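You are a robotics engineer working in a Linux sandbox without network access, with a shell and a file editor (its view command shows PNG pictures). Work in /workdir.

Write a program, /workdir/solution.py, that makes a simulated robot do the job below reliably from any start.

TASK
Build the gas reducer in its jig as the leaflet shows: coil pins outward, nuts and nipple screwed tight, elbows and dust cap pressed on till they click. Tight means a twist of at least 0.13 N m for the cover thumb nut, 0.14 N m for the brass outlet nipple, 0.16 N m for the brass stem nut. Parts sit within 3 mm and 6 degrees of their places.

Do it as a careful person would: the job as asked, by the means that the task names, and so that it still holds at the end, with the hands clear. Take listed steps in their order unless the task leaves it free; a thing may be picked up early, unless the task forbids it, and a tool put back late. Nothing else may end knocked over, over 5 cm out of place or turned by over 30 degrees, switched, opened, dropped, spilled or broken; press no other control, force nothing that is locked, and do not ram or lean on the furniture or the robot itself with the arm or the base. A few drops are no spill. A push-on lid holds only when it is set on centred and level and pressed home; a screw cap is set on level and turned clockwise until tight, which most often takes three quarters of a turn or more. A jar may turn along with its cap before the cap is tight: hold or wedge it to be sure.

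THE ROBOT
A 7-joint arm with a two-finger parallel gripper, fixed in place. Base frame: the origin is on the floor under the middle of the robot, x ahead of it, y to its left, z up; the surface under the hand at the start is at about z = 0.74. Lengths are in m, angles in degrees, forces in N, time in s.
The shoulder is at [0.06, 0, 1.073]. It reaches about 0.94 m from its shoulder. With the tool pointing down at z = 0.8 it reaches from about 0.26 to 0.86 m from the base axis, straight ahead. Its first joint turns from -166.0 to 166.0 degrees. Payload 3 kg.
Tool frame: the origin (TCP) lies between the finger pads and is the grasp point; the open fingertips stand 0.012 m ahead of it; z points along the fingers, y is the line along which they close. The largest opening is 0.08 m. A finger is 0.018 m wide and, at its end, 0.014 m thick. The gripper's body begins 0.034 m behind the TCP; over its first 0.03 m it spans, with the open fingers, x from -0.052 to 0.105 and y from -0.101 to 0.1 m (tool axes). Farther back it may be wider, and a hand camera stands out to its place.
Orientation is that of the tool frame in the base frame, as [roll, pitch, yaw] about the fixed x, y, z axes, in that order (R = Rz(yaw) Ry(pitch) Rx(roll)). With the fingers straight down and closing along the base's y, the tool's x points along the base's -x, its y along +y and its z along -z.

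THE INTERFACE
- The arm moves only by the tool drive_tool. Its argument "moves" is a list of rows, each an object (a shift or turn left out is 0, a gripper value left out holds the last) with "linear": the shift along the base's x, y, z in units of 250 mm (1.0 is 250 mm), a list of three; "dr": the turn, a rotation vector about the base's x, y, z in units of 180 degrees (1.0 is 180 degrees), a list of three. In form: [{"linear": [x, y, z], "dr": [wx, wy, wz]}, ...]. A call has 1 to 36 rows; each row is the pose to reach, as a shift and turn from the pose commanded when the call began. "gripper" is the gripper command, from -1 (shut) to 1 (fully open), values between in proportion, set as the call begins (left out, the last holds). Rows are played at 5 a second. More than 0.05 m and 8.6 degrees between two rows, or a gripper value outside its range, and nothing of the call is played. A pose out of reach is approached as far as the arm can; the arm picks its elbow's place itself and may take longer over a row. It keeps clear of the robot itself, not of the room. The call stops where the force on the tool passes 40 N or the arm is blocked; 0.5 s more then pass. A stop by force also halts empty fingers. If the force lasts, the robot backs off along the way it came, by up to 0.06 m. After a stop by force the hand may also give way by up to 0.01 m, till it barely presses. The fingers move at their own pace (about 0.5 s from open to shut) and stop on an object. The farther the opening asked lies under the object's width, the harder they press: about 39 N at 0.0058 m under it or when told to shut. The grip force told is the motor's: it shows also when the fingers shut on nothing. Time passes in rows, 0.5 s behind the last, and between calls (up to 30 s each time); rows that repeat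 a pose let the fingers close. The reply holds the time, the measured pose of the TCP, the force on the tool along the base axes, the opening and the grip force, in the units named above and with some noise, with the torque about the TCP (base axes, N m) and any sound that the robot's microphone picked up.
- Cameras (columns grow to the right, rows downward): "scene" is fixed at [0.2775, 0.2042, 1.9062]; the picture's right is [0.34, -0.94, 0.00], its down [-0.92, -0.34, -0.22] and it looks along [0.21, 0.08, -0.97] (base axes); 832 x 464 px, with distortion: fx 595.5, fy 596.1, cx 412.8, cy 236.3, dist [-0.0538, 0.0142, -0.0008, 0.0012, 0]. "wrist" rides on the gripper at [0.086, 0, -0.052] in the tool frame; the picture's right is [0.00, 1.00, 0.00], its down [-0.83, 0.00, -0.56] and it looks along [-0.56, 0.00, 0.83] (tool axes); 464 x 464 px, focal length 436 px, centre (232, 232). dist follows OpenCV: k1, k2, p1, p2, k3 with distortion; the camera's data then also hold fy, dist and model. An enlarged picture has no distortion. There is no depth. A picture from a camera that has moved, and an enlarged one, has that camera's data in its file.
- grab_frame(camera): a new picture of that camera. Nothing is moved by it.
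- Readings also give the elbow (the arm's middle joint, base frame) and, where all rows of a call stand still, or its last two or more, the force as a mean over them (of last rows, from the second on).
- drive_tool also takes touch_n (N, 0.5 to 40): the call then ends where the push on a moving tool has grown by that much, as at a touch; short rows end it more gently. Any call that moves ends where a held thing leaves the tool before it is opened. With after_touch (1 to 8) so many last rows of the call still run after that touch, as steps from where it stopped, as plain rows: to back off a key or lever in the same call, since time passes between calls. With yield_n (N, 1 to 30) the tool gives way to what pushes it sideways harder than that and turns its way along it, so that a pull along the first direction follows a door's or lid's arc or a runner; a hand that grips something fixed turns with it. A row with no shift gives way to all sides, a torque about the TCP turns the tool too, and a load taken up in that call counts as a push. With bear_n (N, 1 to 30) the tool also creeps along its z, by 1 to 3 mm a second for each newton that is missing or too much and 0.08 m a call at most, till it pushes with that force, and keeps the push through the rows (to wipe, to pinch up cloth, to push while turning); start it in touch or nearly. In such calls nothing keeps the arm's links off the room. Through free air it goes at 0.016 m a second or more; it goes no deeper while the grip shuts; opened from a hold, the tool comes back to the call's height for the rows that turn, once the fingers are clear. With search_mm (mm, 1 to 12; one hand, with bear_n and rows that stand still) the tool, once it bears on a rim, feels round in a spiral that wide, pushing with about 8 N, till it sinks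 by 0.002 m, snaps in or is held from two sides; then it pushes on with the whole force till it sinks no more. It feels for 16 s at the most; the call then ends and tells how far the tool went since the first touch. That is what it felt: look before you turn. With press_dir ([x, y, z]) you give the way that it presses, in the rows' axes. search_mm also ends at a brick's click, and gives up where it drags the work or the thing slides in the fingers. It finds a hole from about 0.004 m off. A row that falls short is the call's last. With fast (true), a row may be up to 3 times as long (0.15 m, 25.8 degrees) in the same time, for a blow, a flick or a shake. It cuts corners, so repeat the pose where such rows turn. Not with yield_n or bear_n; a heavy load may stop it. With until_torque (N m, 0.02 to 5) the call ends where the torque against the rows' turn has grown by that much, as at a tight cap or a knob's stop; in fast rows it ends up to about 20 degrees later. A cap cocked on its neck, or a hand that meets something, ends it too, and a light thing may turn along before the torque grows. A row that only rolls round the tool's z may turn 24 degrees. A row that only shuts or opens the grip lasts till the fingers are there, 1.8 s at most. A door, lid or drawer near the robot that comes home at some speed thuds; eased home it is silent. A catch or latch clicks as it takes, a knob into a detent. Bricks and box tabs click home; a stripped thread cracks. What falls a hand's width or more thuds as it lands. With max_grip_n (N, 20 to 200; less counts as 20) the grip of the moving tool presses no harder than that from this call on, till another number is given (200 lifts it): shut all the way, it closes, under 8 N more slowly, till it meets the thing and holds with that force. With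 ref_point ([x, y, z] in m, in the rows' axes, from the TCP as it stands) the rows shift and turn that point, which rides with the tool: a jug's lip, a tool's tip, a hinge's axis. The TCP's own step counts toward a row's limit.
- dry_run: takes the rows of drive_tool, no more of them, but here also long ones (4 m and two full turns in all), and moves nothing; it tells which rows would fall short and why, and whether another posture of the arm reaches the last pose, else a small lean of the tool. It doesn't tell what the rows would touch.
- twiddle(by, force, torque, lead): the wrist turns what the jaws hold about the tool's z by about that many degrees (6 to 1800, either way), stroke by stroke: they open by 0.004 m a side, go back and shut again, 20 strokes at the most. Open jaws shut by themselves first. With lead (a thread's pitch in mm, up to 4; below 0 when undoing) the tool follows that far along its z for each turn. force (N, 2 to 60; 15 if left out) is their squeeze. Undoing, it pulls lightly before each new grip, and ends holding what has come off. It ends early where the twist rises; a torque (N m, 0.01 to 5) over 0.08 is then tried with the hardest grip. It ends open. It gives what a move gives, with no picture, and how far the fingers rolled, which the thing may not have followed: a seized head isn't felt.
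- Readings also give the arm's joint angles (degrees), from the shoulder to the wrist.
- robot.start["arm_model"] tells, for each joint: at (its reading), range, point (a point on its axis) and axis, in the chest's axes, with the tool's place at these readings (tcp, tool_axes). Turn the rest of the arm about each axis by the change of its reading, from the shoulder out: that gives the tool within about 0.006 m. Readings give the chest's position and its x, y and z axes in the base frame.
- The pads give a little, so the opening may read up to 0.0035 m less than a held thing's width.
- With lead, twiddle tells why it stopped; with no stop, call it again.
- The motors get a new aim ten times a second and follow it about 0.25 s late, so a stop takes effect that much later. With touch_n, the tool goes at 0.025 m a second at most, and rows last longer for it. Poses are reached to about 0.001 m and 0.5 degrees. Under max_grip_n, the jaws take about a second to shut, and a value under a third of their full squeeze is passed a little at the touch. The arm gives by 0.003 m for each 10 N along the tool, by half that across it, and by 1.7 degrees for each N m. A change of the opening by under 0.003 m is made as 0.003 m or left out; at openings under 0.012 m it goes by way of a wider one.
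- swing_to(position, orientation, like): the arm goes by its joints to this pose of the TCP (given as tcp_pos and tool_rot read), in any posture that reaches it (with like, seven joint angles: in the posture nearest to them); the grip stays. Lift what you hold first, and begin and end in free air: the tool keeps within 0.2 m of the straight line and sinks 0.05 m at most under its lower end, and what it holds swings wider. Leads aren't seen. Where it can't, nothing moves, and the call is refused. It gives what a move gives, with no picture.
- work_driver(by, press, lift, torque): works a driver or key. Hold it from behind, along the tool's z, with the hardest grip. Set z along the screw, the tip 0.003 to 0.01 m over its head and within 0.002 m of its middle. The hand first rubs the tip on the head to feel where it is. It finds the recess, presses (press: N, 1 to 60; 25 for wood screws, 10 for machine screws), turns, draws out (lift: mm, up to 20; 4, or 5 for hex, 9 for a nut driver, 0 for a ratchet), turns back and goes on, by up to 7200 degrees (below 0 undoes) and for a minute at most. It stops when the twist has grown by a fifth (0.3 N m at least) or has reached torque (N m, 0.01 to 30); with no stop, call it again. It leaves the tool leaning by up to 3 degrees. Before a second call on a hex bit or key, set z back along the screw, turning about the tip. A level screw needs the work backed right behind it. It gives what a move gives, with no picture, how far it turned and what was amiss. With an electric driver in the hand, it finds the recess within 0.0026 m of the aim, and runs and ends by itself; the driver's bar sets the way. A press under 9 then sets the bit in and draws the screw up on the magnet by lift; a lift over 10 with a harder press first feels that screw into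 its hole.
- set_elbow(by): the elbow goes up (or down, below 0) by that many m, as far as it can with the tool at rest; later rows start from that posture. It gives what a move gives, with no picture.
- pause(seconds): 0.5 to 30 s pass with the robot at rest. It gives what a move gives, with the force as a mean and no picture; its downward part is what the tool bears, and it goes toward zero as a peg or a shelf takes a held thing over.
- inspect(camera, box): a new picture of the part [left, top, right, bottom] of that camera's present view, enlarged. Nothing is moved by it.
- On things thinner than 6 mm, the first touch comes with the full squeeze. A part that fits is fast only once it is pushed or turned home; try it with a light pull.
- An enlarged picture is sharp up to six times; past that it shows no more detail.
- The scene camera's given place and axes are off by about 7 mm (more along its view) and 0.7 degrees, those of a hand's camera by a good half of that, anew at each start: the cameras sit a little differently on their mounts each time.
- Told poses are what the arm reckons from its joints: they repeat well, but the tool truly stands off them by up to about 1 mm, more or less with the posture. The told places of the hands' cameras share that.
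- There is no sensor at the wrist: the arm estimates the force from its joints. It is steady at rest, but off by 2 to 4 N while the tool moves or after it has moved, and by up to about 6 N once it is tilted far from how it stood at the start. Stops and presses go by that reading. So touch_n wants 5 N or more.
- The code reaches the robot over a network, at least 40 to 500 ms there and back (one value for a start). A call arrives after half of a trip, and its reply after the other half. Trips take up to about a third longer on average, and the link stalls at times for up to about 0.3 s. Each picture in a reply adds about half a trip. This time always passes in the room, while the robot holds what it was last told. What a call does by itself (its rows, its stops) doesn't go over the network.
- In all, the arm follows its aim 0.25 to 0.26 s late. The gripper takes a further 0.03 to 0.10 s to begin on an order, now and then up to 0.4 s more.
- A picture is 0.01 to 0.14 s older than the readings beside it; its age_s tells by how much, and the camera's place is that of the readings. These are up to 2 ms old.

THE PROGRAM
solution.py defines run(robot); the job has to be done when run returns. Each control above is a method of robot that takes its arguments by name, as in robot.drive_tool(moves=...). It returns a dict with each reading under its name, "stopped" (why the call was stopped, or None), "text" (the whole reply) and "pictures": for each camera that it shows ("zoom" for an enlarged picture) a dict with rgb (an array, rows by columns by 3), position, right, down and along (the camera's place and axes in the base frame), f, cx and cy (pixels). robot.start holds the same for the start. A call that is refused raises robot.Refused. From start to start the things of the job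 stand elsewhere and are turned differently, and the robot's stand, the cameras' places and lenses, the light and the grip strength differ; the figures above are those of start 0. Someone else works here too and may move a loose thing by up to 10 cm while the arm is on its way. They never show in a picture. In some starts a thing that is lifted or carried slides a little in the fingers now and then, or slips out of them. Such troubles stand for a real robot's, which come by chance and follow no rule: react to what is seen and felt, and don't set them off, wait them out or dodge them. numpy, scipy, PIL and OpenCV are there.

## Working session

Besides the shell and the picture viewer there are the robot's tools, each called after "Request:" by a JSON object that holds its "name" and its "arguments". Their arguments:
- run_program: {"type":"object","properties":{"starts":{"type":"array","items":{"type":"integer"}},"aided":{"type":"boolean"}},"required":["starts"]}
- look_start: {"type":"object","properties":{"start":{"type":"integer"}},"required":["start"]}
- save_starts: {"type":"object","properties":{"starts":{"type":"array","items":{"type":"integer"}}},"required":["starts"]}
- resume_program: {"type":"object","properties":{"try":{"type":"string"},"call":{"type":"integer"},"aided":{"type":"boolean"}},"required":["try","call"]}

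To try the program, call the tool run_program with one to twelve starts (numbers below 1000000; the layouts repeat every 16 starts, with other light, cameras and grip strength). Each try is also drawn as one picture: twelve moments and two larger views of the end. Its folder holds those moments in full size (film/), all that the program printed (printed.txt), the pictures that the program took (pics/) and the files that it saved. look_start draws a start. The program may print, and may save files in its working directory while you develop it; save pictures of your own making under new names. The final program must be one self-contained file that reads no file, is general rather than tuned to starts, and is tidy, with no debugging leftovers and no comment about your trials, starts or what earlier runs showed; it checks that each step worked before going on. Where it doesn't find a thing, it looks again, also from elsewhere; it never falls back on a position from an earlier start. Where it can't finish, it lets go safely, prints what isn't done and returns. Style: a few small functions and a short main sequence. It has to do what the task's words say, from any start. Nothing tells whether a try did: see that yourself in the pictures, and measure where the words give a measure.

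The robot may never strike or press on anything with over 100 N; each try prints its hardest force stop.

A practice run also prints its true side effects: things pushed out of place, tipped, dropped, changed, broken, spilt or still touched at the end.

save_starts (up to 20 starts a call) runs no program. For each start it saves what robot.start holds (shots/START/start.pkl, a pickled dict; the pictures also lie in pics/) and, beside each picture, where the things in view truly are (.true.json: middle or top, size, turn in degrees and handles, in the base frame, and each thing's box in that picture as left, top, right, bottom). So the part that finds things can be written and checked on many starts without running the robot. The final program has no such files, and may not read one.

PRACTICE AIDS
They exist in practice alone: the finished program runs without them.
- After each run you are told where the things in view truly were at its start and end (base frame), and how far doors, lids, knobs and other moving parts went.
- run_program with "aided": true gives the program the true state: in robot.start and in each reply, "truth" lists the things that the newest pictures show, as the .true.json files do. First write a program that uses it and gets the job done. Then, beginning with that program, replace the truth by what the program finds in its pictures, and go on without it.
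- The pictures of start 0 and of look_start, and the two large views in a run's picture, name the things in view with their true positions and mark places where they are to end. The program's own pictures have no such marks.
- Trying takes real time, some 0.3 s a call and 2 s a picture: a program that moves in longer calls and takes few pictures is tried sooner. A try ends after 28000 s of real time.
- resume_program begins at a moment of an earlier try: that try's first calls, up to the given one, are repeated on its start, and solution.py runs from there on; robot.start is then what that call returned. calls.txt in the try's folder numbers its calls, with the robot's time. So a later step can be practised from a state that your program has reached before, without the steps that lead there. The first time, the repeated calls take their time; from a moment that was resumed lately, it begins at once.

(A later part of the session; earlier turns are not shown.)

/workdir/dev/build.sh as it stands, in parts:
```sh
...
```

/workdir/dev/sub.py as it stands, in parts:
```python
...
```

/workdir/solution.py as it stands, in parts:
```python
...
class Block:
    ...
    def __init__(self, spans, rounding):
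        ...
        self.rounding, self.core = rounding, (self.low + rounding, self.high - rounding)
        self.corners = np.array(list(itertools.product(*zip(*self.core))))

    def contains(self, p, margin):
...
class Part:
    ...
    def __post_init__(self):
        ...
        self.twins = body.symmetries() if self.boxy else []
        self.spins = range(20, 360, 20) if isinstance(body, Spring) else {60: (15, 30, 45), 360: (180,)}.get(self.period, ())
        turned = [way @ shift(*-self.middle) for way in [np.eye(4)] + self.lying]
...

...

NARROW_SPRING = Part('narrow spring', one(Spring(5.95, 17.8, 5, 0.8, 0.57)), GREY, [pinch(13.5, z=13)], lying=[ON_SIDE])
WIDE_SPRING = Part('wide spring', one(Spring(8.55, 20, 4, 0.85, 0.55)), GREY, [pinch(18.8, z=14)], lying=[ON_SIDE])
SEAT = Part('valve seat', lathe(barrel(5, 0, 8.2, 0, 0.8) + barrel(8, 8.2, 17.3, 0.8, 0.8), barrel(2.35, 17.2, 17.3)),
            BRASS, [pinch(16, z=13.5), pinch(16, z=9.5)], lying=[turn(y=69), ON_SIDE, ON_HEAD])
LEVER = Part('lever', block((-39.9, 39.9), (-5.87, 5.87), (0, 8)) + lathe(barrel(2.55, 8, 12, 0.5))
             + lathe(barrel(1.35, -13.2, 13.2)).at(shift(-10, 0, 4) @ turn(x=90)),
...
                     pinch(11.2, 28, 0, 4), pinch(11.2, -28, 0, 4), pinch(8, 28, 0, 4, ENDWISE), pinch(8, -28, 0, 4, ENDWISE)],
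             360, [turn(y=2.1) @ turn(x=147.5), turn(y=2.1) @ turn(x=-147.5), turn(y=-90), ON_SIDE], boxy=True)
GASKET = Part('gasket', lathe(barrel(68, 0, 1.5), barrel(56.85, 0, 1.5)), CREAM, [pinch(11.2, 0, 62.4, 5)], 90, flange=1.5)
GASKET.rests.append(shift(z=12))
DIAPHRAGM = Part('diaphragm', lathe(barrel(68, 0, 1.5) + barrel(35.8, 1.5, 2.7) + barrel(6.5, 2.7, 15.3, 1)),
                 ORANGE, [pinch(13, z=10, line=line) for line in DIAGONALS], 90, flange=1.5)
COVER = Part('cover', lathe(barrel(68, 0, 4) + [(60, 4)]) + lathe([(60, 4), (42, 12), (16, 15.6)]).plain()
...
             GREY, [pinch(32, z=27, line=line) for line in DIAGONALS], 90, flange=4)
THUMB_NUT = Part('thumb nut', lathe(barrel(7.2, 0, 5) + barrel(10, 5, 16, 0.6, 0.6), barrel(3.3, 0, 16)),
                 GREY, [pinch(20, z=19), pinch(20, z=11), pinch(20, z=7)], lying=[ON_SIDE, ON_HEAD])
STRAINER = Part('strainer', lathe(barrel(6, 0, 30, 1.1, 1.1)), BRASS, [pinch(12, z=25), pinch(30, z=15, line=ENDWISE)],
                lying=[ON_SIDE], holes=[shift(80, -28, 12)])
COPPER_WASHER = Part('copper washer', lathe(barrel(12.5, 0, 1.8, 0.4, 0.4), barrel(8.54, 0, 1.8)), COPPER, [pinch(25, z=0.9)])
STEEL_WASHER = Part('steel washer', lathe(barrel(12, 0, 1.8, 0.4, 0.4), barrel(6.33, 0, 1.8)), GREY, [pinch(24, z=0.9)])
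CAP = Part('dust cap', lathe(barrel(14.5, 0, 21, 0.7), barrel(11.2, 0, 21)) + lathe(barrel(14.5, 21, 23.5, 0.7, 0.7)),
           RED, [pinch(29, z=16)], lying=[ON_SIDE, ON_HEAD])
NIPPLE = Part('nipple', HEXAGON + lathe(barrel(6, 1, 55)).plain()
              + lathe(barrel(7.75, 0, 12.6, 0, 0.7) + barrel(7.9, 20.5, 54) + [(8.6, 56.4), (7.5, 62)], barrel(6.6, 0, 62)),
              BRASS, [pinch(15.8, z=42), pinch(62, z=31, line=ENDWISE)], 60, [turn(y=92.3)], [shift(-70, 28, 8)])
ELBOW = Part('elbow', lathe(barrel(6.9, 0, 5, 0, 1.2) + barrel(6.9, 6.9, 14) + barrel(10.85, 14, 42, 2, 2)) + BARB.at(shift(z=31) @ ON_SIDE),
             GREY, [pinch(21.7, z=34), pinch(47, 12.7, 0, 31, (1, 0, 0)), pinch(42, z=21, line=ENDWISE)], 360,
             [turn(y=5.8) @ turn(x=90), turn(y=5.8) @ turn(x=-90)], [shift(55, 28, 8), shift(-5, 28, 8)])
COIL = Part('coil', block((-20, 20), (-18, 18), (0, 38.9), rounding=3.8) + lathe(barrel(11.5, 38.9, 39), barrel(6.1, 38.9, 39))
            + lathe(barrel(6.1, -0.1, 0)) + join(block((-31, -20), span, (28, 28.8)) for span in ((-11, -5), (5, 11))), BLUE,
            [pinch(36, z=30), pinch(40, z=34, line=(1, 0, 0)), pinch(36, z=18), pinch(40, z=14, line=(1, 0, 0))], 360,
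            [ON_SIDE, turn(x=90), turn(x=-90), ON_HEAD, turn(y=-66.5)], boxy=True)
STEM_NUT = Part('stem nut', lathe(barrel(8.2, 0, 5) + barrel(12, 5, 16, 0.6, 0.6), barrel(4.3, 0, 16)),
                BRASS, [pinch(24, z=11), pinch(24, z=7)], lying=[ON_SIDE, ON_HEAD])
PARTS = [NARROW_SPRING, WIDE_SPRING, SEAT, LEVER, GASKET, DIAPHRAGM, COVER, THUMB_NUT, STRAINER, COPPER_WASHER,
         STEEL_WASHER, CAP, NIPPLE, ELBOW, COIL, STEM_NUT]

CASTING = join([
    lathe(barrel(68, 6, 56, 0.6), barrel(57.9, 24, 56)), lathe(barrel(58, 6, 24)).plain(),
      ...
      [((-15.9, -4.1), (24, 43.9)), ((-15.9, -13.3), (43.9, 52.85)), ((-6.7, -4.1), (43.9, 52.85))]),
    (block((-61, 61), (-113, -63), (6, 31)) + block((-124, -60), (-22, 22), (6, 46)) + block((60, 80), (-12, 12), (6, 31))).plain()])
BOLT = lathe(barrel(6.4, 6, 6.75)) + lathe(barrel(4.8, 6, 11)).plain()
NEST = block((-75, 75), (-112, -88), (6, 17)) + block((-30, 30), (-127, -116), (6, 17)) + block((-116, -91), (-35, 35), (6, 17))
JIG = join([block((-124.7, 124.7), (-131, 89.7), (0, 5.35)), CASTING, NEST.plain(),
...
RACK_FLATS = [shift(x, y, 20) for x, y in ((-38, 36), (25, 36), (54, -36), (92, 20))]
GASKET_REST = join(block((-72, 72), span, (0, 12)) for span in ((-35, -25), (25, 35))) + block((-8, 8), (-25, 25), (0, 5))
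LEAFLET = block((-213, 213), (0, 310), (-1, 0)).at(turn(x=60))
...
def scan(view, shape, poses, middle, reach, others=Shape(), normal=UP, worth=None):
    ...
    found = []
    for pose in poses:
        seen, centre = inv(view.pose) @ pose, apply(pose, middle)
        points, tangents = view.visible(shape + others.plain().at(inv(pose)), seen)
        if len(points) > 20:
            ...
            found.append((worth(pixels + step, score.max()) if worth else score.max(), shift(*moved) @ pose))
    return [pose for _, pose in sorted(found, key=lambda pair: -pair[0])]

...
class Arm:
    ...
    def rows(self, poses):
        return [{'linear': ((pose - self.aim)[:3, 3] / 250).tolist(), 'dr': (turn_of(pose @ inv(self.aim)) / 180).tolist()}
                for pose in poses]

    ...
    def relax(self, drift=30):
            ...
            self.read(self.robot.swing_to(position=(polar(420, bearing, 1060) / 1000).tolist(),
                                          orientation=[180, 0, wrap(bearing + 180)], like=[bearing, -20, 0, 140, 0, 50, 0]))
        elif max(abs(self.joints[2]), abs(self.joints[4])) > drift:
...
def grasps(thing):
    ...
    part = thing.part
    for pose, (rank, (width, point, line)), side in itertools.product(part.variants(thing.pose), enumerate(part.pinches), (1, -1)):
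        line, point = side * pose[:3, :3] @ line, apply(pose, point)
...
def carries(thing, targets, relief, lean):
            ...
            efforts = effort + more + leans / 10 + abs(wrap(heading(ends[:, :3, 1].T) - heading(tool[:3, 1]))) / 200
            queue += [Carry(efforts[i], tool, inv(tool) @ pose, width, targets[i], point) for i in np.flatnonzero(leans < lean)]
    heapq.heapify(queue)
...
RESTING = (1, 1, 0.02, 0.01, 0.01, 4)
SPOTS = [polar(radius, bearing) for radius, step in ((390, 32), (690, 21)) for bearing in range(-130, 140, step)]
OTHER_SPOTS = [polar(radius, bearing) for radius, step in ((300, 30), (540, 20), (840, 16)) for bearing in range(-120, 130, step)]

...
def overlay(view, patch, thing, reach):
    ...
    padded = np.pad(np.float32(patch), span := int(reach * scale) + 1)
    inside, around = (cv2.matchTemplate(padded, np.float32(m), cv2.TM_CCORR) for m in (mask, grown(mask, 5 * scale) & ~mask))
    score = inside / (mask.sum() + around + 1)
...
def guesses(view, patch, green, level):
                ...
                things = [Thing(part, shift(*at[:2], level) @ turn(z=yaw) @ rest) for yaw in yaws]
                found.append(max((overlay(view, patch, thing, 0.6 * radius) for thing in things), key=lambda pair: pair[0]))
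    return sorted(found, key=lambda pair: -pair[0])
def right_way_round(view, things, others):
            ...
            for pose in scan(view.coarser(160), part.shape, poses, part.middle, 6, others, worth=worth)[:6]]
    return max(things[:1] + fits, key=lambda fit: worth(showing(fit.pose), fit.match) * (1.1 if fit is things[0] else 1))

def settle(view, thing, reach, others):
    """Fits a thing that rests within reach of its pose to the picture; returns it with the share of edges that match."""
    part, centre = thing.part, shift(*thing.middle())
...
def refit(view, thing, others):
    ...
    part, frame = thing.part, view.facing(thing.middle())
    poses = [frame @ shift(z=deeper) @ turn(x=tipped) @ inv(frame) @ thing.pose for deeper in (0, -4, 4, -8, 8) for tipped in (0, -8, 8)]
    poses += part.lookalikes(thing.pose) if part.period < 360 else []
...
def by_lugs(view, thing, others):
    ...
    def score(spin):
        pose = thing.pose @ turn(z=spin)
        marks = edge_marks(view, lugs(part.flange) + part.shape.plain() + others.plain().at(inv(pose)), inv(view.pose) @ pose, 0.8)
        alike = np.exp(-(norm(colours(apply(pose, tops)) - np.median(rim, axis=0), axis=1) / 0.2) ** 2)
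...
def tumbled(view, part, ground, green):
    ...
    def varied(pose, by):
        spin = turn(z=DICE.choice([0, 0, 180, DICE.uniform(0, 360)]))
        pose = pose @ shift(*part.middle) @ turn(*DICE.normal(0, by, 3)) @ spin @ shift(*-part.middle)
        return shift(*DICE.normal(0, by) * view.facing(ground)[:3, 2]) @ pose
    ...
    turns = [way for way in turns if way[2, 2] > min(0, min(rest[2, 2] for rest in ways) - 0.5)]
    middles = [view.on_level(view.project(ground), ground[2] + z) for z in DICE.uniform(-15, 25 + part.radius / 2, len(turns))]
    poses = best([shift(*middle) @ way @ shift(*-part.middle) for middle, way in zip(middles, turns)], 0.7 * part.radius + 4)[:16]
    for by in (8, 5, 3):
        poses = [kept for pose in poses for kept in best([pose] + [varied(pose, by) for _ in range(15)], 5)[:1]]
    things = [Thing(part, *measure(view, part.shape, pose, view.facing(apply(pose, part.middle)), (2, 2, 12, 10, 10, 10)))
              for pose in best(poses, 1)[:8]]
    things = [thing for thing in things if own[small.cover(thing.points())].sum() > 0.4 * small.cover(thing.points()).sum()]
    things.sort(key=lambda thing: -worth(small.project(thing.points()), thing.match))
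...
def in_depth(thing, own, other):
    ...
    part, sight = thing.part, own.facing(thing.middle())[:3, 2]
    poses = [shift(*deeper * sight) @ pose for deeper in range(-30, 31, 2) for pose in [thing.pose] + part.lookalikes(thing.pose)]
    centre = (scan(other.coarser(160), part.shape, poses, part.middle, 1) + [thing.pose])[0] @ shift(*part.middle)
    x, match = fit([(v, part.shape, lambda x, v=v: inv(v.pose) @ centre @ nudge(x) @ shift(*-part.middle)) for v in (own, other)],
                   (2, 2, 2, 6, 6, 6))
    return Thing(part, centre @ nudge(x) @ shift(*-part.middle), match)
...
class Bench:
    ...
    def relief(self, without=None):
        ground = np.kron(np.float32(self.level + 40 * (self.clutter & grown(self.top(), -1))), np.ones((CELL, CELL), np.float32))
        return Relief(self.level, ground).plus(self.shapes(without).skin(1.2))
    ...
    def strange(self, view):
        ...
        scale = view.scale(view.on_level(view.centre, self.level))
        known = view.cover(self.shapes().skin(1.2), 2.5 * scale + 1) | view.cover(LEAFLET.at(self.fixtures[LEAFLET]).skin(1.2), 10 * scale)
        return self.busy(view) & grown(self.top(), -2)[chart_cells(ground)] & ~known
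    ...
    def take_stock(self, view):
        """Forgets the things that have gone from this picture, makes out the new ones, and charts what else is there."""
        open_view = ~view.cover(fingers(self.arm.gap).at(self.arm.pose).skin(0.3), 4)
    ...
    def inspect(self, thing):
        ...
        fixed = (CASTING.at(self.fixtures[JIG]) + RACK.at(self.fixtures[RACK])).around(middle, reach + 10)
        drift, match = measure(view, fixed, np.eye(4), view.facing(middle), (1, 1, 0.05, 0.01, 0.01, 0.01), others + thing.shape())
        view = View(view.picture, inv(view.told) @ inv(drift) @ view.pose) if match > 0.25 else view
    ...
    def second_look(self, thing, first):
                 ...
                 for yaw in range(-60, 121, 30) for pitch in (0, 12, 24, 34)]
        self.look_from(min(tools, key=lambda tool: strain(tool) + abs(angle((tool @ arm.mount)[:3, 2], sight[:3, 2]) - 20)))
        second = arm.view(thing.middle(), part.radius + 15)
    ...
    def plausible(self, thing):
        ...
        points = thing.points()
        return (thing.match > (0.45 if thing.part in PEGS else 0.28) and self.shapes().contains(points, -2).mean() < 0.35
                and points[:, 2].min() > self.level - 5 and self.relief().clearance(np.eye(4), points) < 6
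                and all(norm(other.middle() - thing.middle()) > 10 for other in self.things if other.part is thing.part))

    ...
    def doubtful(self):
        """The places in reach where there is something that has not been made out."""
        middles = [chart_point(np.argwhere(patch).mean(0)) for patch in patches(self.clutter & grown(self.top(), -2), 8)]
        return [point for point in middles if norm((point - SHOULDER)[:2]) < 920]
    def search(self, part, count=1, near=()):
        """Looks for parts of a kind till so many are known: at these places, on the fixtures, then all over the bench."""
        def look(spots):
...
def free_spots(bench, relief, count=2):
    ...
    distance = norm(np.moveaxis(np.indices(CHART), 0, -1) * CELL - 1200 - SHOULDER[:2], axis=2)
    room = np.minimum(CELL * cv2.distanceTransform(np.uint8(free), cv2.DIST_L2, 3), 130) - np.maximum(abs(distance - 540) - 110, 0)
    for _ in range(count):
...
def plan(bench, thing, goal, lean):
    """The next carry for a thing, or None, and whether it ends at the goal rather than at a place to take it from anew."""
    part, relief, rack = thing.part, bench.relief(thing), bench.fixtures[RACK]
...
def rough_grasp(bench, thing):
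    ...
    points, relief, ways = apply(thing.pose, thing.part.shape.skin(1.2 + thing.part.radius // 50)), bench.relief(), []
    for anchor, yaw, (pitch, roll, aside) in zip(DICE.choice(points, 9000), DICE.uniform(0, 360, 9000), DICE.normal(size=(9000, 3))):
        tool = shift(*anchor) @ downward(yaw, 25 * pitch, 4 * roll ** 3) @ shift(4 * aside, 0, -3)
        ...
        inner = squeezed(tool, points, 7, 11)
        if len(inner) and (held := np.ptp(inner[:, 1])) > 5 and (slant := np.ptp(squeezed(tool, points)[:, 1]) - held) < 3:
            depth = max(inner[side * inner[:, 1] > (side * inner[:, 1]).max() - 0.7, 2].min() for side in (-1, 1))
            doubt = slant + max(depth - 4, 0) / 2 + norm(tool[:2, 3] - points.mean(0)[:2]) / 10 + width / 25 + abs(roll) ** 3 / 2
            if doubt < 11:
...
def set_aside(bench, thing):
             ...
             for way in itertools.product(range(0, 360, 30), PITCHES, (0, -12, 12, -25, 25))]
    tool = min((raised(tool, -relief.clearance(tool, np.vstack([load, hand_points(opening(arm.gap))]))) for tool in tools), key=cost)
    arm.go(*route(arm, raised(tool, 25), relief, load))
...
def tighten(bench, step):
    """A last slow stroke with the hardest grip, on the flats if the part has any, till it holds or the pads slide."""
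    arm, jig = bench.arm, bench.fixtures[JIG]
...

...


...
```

```bash
cd /workdir && cat src/*.py > /tmp/before.py && python3 - <<'E'
import sys; sys.path.insert(0,'dev')
from sub import *
def br(f,a,b,n):
    """break between a and b, indenting by n"""
    sub(f,a+' '+b,a+'\n'+' '*n+b)
sub('c','''        self.spins = range(20, 360, 20) if isinstance(body, Spring) else {60: (15, 30, 45), 360: (180,)}.get(self.period, ())''',
'''        self.spins = (range(20, 360, 20) if isinstance(body, Spring)
                      else {60: (15, 30, 45), 360: (180,)}.get(self.period, ()))''')
between('c',"NARROW_SPRING = Part","PARTS = [",'''NARROW_SPRING = Part('narrow spring', one(Spring(5.95, 17.8, 5, 0.8, 0.57)), GREY, [pinch(13.5, z=13)], lying=[ON_SIDE])
WIDE_SPRING = Part('wide spring', one(Spring(8.55, 20, 4, 0.85, 0.55)), GREY, [pinch(18.8, z=14)], lying=[ON_SIDE])
SEAT = Part(
    'valve seat', lathe(barrel(5, 0, 8.2, 0, 0.8) + barrel(8, 8.2, 17.3, 0.8, 0.8), barrel(2.35, 17.2, 17.3)),
    BRASS, [pinch(16, z=13.5), pinch(16, z=9.5)], lying=[turn(y=69), ON_SIDE, ON_HEAD])
LEVER = Part(
    'lever', block((-39.9, 39.9), (-5.87, 5.87), (0, 8)) + lathe(barrel(2.55, 8, 12, 0.5))
    + lathe(barrel(1.35, -13.2, 13.2)).at(shift(-10, 0, 4) @ turn(x=90)),
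    BRASS, [pinch(11.2, 12, 0, 4.5), *(pinch(13.3, 20, 0, 4, (0, 11.2, z)) for z in (-7.1, 7.1)),
            pinch(11.2, 28, 0, 4), pinch(11.2, -28, 0, 4), pinch(8, 28, 0, 4, ENDWISE), pinch(8, -28, 0, 4, ENDWISE)],
    360, [turn(y=2.1) @ turn(x=147.5), turn(y=2.1) @ turn(x=-147.5), turn(y=-90), ON_SIDE], boxy=True)
GASKET = Part(
    'gasket', lathe(barrel(68, 0, 1.5), barrel(56.85, 0, 1.5)),
    CREAM, [pinch(11.2, 0, 62.4, 5)], 90, flange=1.5)
GASKET.rests.append(shift(z=12))
DIAPHRAGM = Part(
    'diaphragm', lathe(barrel(68, 0, 1.5) + barrel(35.8, 1.5, 2.7) + barrel(6.5, 2.7, 15.3, 1)),
    ORANGE, [pinch(13, z=10, line=line) for line in DIAGONALS], 90, flange=1.5)
COVER = Part(
    'cover', lathe(barrel(68, 0, 4) + [(60, 4)]) + lathe([(60, 4), (42, 12), (16, 15.6)]).plain()
    + lathe(barrel(16, 15.6, 27.8, 1.2) + barrel(11.1, 27.8, 28.2)),
    GREY, [pinch(32, z=27, line=line) for line in DIAGONALS], 90, flange=4)
THUMB_NUT = Part(
    'thumb nut', lathe(barrel(7.2, 0, 5) + barrel(10, 5, 16, 0.6, 0.6), barrel(3.3, 0, 16)),
    GREY, [pinch(20, z=19), pinch(20, z=11), pinch(20, z=7)], lying=[ON_SIDE, ON_HEAD])
STRAINER = Part(
    'strainer', lathe(barrel(6, 0, 30, 1.1, 1.1)),
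    BRASS, [pinch(12, z=25), pinch(30, z=15, line=ENDWISE)], lying=[ON_SIDE], holes=[shift(80, -28, 12)])
COPPER_WASHER = Part(
    'copper washer', lathe(barrel(12.5, 0, 1.8, 0.4, 0.4), barrel(8.54, 0, 1.8)), COPPER, [pinch(25, z=0.9)])
STEEL_WASHER = Part(
    'steel washer', lathe(barrel(12, 0, 1.8, 0.4, 0.4), barrel(6.33, 0, 1.8)), GREY, [pinch(24, z=0.9)])
CAP = Part(
    'dust cap', lathe(barrel(14.5, 0, 21, 0.7), barrel(11.2, 0, 21)) + lathe(barrel(14.5, 21, 23.5, 0.7, 0.7)),
    RED, [pinch(29, z=16)], lying=[ON_SIDE, ON_HEAD])
NIPPLE = Part(
    'nipple', HEXAGON + lathe(barrel(6, 1, 55)).plain()
    + lathe(barrel(7.75, 0, 12.6, 0, 0.7) + barrel(7.9, 20.5, 54) + [(8.6, 56.4), (7.5, 62)], barrel(6.6, 0, 62)),
    BRASS, [pinch(15.8, z=42), pinch(62, z=31, line=ENDWISE)], 60, [turn(y=92.3)], [shift(-70, 28, 8)])
ELBOW = Part(
    'elbow', lathe(barrel(6.9, 0, 5, 0, 1.2) + barrel(6.9, 6.9, 14) + barrel(10.85, 14, 42, 2, 2))
    + BARB.at(shift(z=31) @ ON_SIDE),
    GREY, [pinch(21.7, z=34), pinch(47, 12.7, 0, 31, (1, 0, 0)), pinch(42, z=21, line=ENDWISE)],
    360, [turn(y=5.8) @ turn(x=90), turn(y=5.8) @ turn(x=-90)], [shift(55, 28, 8), shift(-5, 28, 8)])
COIL = Part(
    'coil', block((-20, 20), (-18, 18), (0, 38.9), rounding=3.8) + lathe(barrel(11.5, 38.9, 39), barrel(6.1, 38.9, 39))
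    + lathe(barrel(6.1, -0.1, 0)) + join(block((-31, -20), span, (28, 28.8)) for span in ((-11, -5), (5, 11))),
    BLUE, [pinch(36, z=30), pinch(40, z=34, line=(1, 0, 0)), pinch(36, z=18), pinch(40, z=14, line=(1, 0, 0))],
    360, [ON_SIDE, turn(x=90), turn(x=-90), ON_HEAD, turn(y=-66.5)], boxy=True)
STEM_NUT = Part(
    'stem nut', lathe(barrel(8.2, 0, 5) + barrel(12, 5, 16, 0.6, 0.6), barrel(4.3, 0, 16)),
    BRASS, [pinch(24, z=11), pinch(24, z=7)], lying=[ON_SIDE, ON_HEAD])
''')
br('c','block((-124, -60), (-22, 22), (6, 46))','+ block((60, 80)',5)
sub('c','''NEST = block((-75, 75), (-112, -88), (6, 17)) + block((-30, 30), (-127, -116), (6, 17)) + block((-116, -91), (-35, 35), (6, 17))''','''NEST = (block((-75, 75), (-112, -88), (6, 17)) + block((-30, 30), (-127, -116), (6, 17))
        + block((-116, -91), (-35, 35), (6, 17)))''')
sub('c','''GASKET_REST = join(block((-72, 72), span, (0, 12)) for span in ((-35, -25), (25, 35))) + block((-8, 8), (-25, 25), (0, 5))''','''GASKET_REST = (join(block((-72, 72), span, (0, 12)) for span in ((-35, -25), (25, 35)))
               + block((-8, 8), (-25, 25), (0, 5)))''')
sub('e',""".tolist(), 'dr': (turn_of(pose @ inv(self.aim)) / 180).tolist()}
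                for pose in poses]""",""".tolist(),
                 'dr': (turn_of(pose @ inv(self.aim)) / 180).tolist()} for pose in poses]""")
br('e','orientation=[180, 0, wrap(bearing + 180)],','like=[',42)
sub('f','''itertools.product(part.variants(thing.pose), enumerate(part.pinches), (1, -1)):''','''itertools.product(
            part.variants(thing.pose), enumerate(part.pinches), (1, -1)):''')
br('f','width, targets[i], point)','for i in np.flatnonzero',22)
br('g','((300, 30), (540, 20), (840, 16))','for bearing',15)
br('g','np.float32(m), cv2.TM_CCORR)','for m in',22)
br('g','0.6 * radius) for thing in things),','key=lambda',33)
br('g','return max(things[:1] + fits,','key=lambda',15)
sub('g','Fits a thing that rests within reach of its pose to the picture; returns it with the share of edges that match.','Fits a thing that rests within reach of its pose to the picture.')
br('g','@ inv(frame) @ thing.pose','for deeper',13)
br('g','others.plain().at(inv(pose)),','inv(view.pose) @ pose, 0.8)',27)
br('g','ground[2] + z)','for z in DICE',15)
br('g','in zip(middles, turns)],','0.7 * part',17)
br('g','view.facing(apply(pose, part.middle)),','(2, 2, 12, 10, 10, 10)))',35)
br('g','things = [thing for thing in things','if own[',14)
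br('g','for deeper in range(-30, 31, 2)','for pose in',13)
sub('g','''@ shift(*-part.middle)) for v in (own, other)],
                   (2, 2, 2, 6, 6, 6))''','''@ shift(*-part.middle))
                    for v in (own, other)], (2, 2, 2, 6, 6, 6))''')
br('g','grown(self.top(), -1))),','np.ones((CELL',25)
sub('g','''known = view.cover(self.shapes().skin(1.2), 2.5 * scale + 1) | view.cover(LEAFLET.at(self.fixtures[LEAFLET]).skin(1.2), 10 * scale)''','''known = (view.cover(self.shapes().skin(1.2), 2.5 * scale + 1)
                 | view.cover(LEAFLET.at(self.fixtures[LEAFLET]).skin(1.2), 10 * scale))''')
sub('g','Forgets the things that have gone from this picture, makes out the new ones, and charts what else is there.','Forgets the things that have gone from this picture, makes out new ones, and charts what else is there.')
br('g','(1, 1, 0.05, 0.01, 0.01, 0.01),','others + thing.shape())',31)
br('g','key=lambda tool: strain(tool)','+ abs(angle',27)
sub('g','''0.28) and self.shapes().contains(points, -2).mean() < 0.35
''','''0.28)
                and self.shapes().contains(points, -2).mean() < 0.35
''')
br('g','> 10 for other in self.things','if other.part is thing.part))',24)
br('g','np.argwhere(patch).mean(0))','for patch in',19)
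sub('g','at these places, on the fixtures, then all over the bench.','at these places, on the fixtures, then everywhere.')
sub('h','''    room = np.minimum(CELL * cv2.distanceTransform(np.uint8(free), cv2.DIST_L2, 3), 130) - np.maximum(abs(distance - 540) - 110, 0)''','''    room = (np.minimum(CELL * cv2.distanceTransform(np.uint8(free), cv2.DIST_L2, 3), 130)
            - np.maximum(abs(distance - 540) - 110, 0))''')
sub('h','and whether it ends at the goal rather than at a place to take it from anew.','and whether it ends at the goal rather than at a place to regrasp it.')
br('h','DICE.uniform(0, 360, 9000),','DICE.normal',49)
sub('h','''        if len(inner) and (held := np.ptp(inner[:, 1])) > 5 and (slant := np.ptp(squeezed(tool, points)[:, 1]) - held) < 3:''','''        if (len(inner) and (held := np.ptp(inner[:, 1])) > 5
                and (slant := np.ptp(squeezed(tool, points)[:, 1]) - held) < 3):''')
sub('h','''doubt = slant + max(depth - 4, 0) / 2 + norm(tool[:2, 3] - points.mean(0)[:2]) / 10 + width / 25 + abs(roll) ** 3 / 2''','''doubt = (slant + max(depth - 4, 0) / 2 + norm(tool[:2, 3] - points.mean(0)[:2]) / 10
                     + width / 25 + abs(roll) ** 3 / 2)''')
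br('h','hand_points(opening(arm.gap))])))','for tool in tools)',16)
sub('h','till it holds or the pads only slide.','till it holds or the pads slide.')
sub('h','''before its twist is felt; it is as tight as they can make it.')''','''before its twist is felt; \'
                  \'it is as tight as they can make it.')''')
between('h','STEPS = [','def run(','''STEPS = [
    Step(NARROW_SPRING, shift(30, 0, 24)),
    Step(SEAT, shift(-32, 0, 24.8)),
    Step(LEVER, shift(z=42)),
    Step(GASKET, shift(z=56), 5.7, 10),
    Step(DIAPHRAGM, shift(z=57.5)),
    Step(WIDE_SPRING, shift(z=60.2)),
    Step(COVER, shift(z=59), slack=3.5),
    *(Step(THUMB_NUT, shift(x, y, 63), 4, 8.5, twist=0.2) for x, y in STUDS),
    Step(STRAINER, shift(94, 0, 32), 3, 12),
    Step(COPPER_WASHER, shift(0, -98, 46), 2, 6),
    Step(CAP, shift(94, 0, 42.2), slack=4, press=25),
    Step(NIPPLE, shift(0, -98, 35.2) @ turn(z=11), 4, 11, twist=0.21, pitch=1.5, flats=29.5),
    *(Step(ELBOW, shift(x, -98, 32) @ turn(z=-90), 2, 8, press=25) for x in (-46, 46)),
    Step(COIL, shift(-102, 0, 46)),
    Step(STEEL_WASHER, shift(-102, 0, 85), 2, 6),
    Step(STEM_NUT, shift(-102, 0, 86.8), 4, 9, twist=0.24),
]


''')
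E
cat > dev/astsame.py <<'E'
import ast,sys
def load(f):
    t=ast.parse(open(f).read())
    for n in ast.walk(t):
        if isinstance(n,(ast.FunctionDef,ast.ClassDef,ast.Module)) and ast.get_docstring(n): n.body=n.body[1:]
    return ast.unparse(t).split('\n')
import difflib
d=[l for l in difflib.unified_diff(load(sys.argv[1]),load(sys.argv[2]),lineterm='',n=0)]; print('\n'.join(d) or 'same')
E
bash dev/build.sh; python3 dev/astsame.py /tmp/before.py solution.py; awk 'length>120 {print FILENAME":"FNR": "$0}' src/*.py; wc -l solution.py; python3 dev/names.py
```

```text
same
1807 solution.py
undefined set()
attrs set()
unused ['run', '__add__', '__post_init__']
lines 1807 long 0
```

```bash
cd /workdir && bash dev/build.sh && cp -r src /tmp/src_026 && cp solution.py /tmp/solution_026.py && python3 -c "import ast;ast.parse(open('solution.py').read())" && grep -c hooks solution.py
```

```text
0
```

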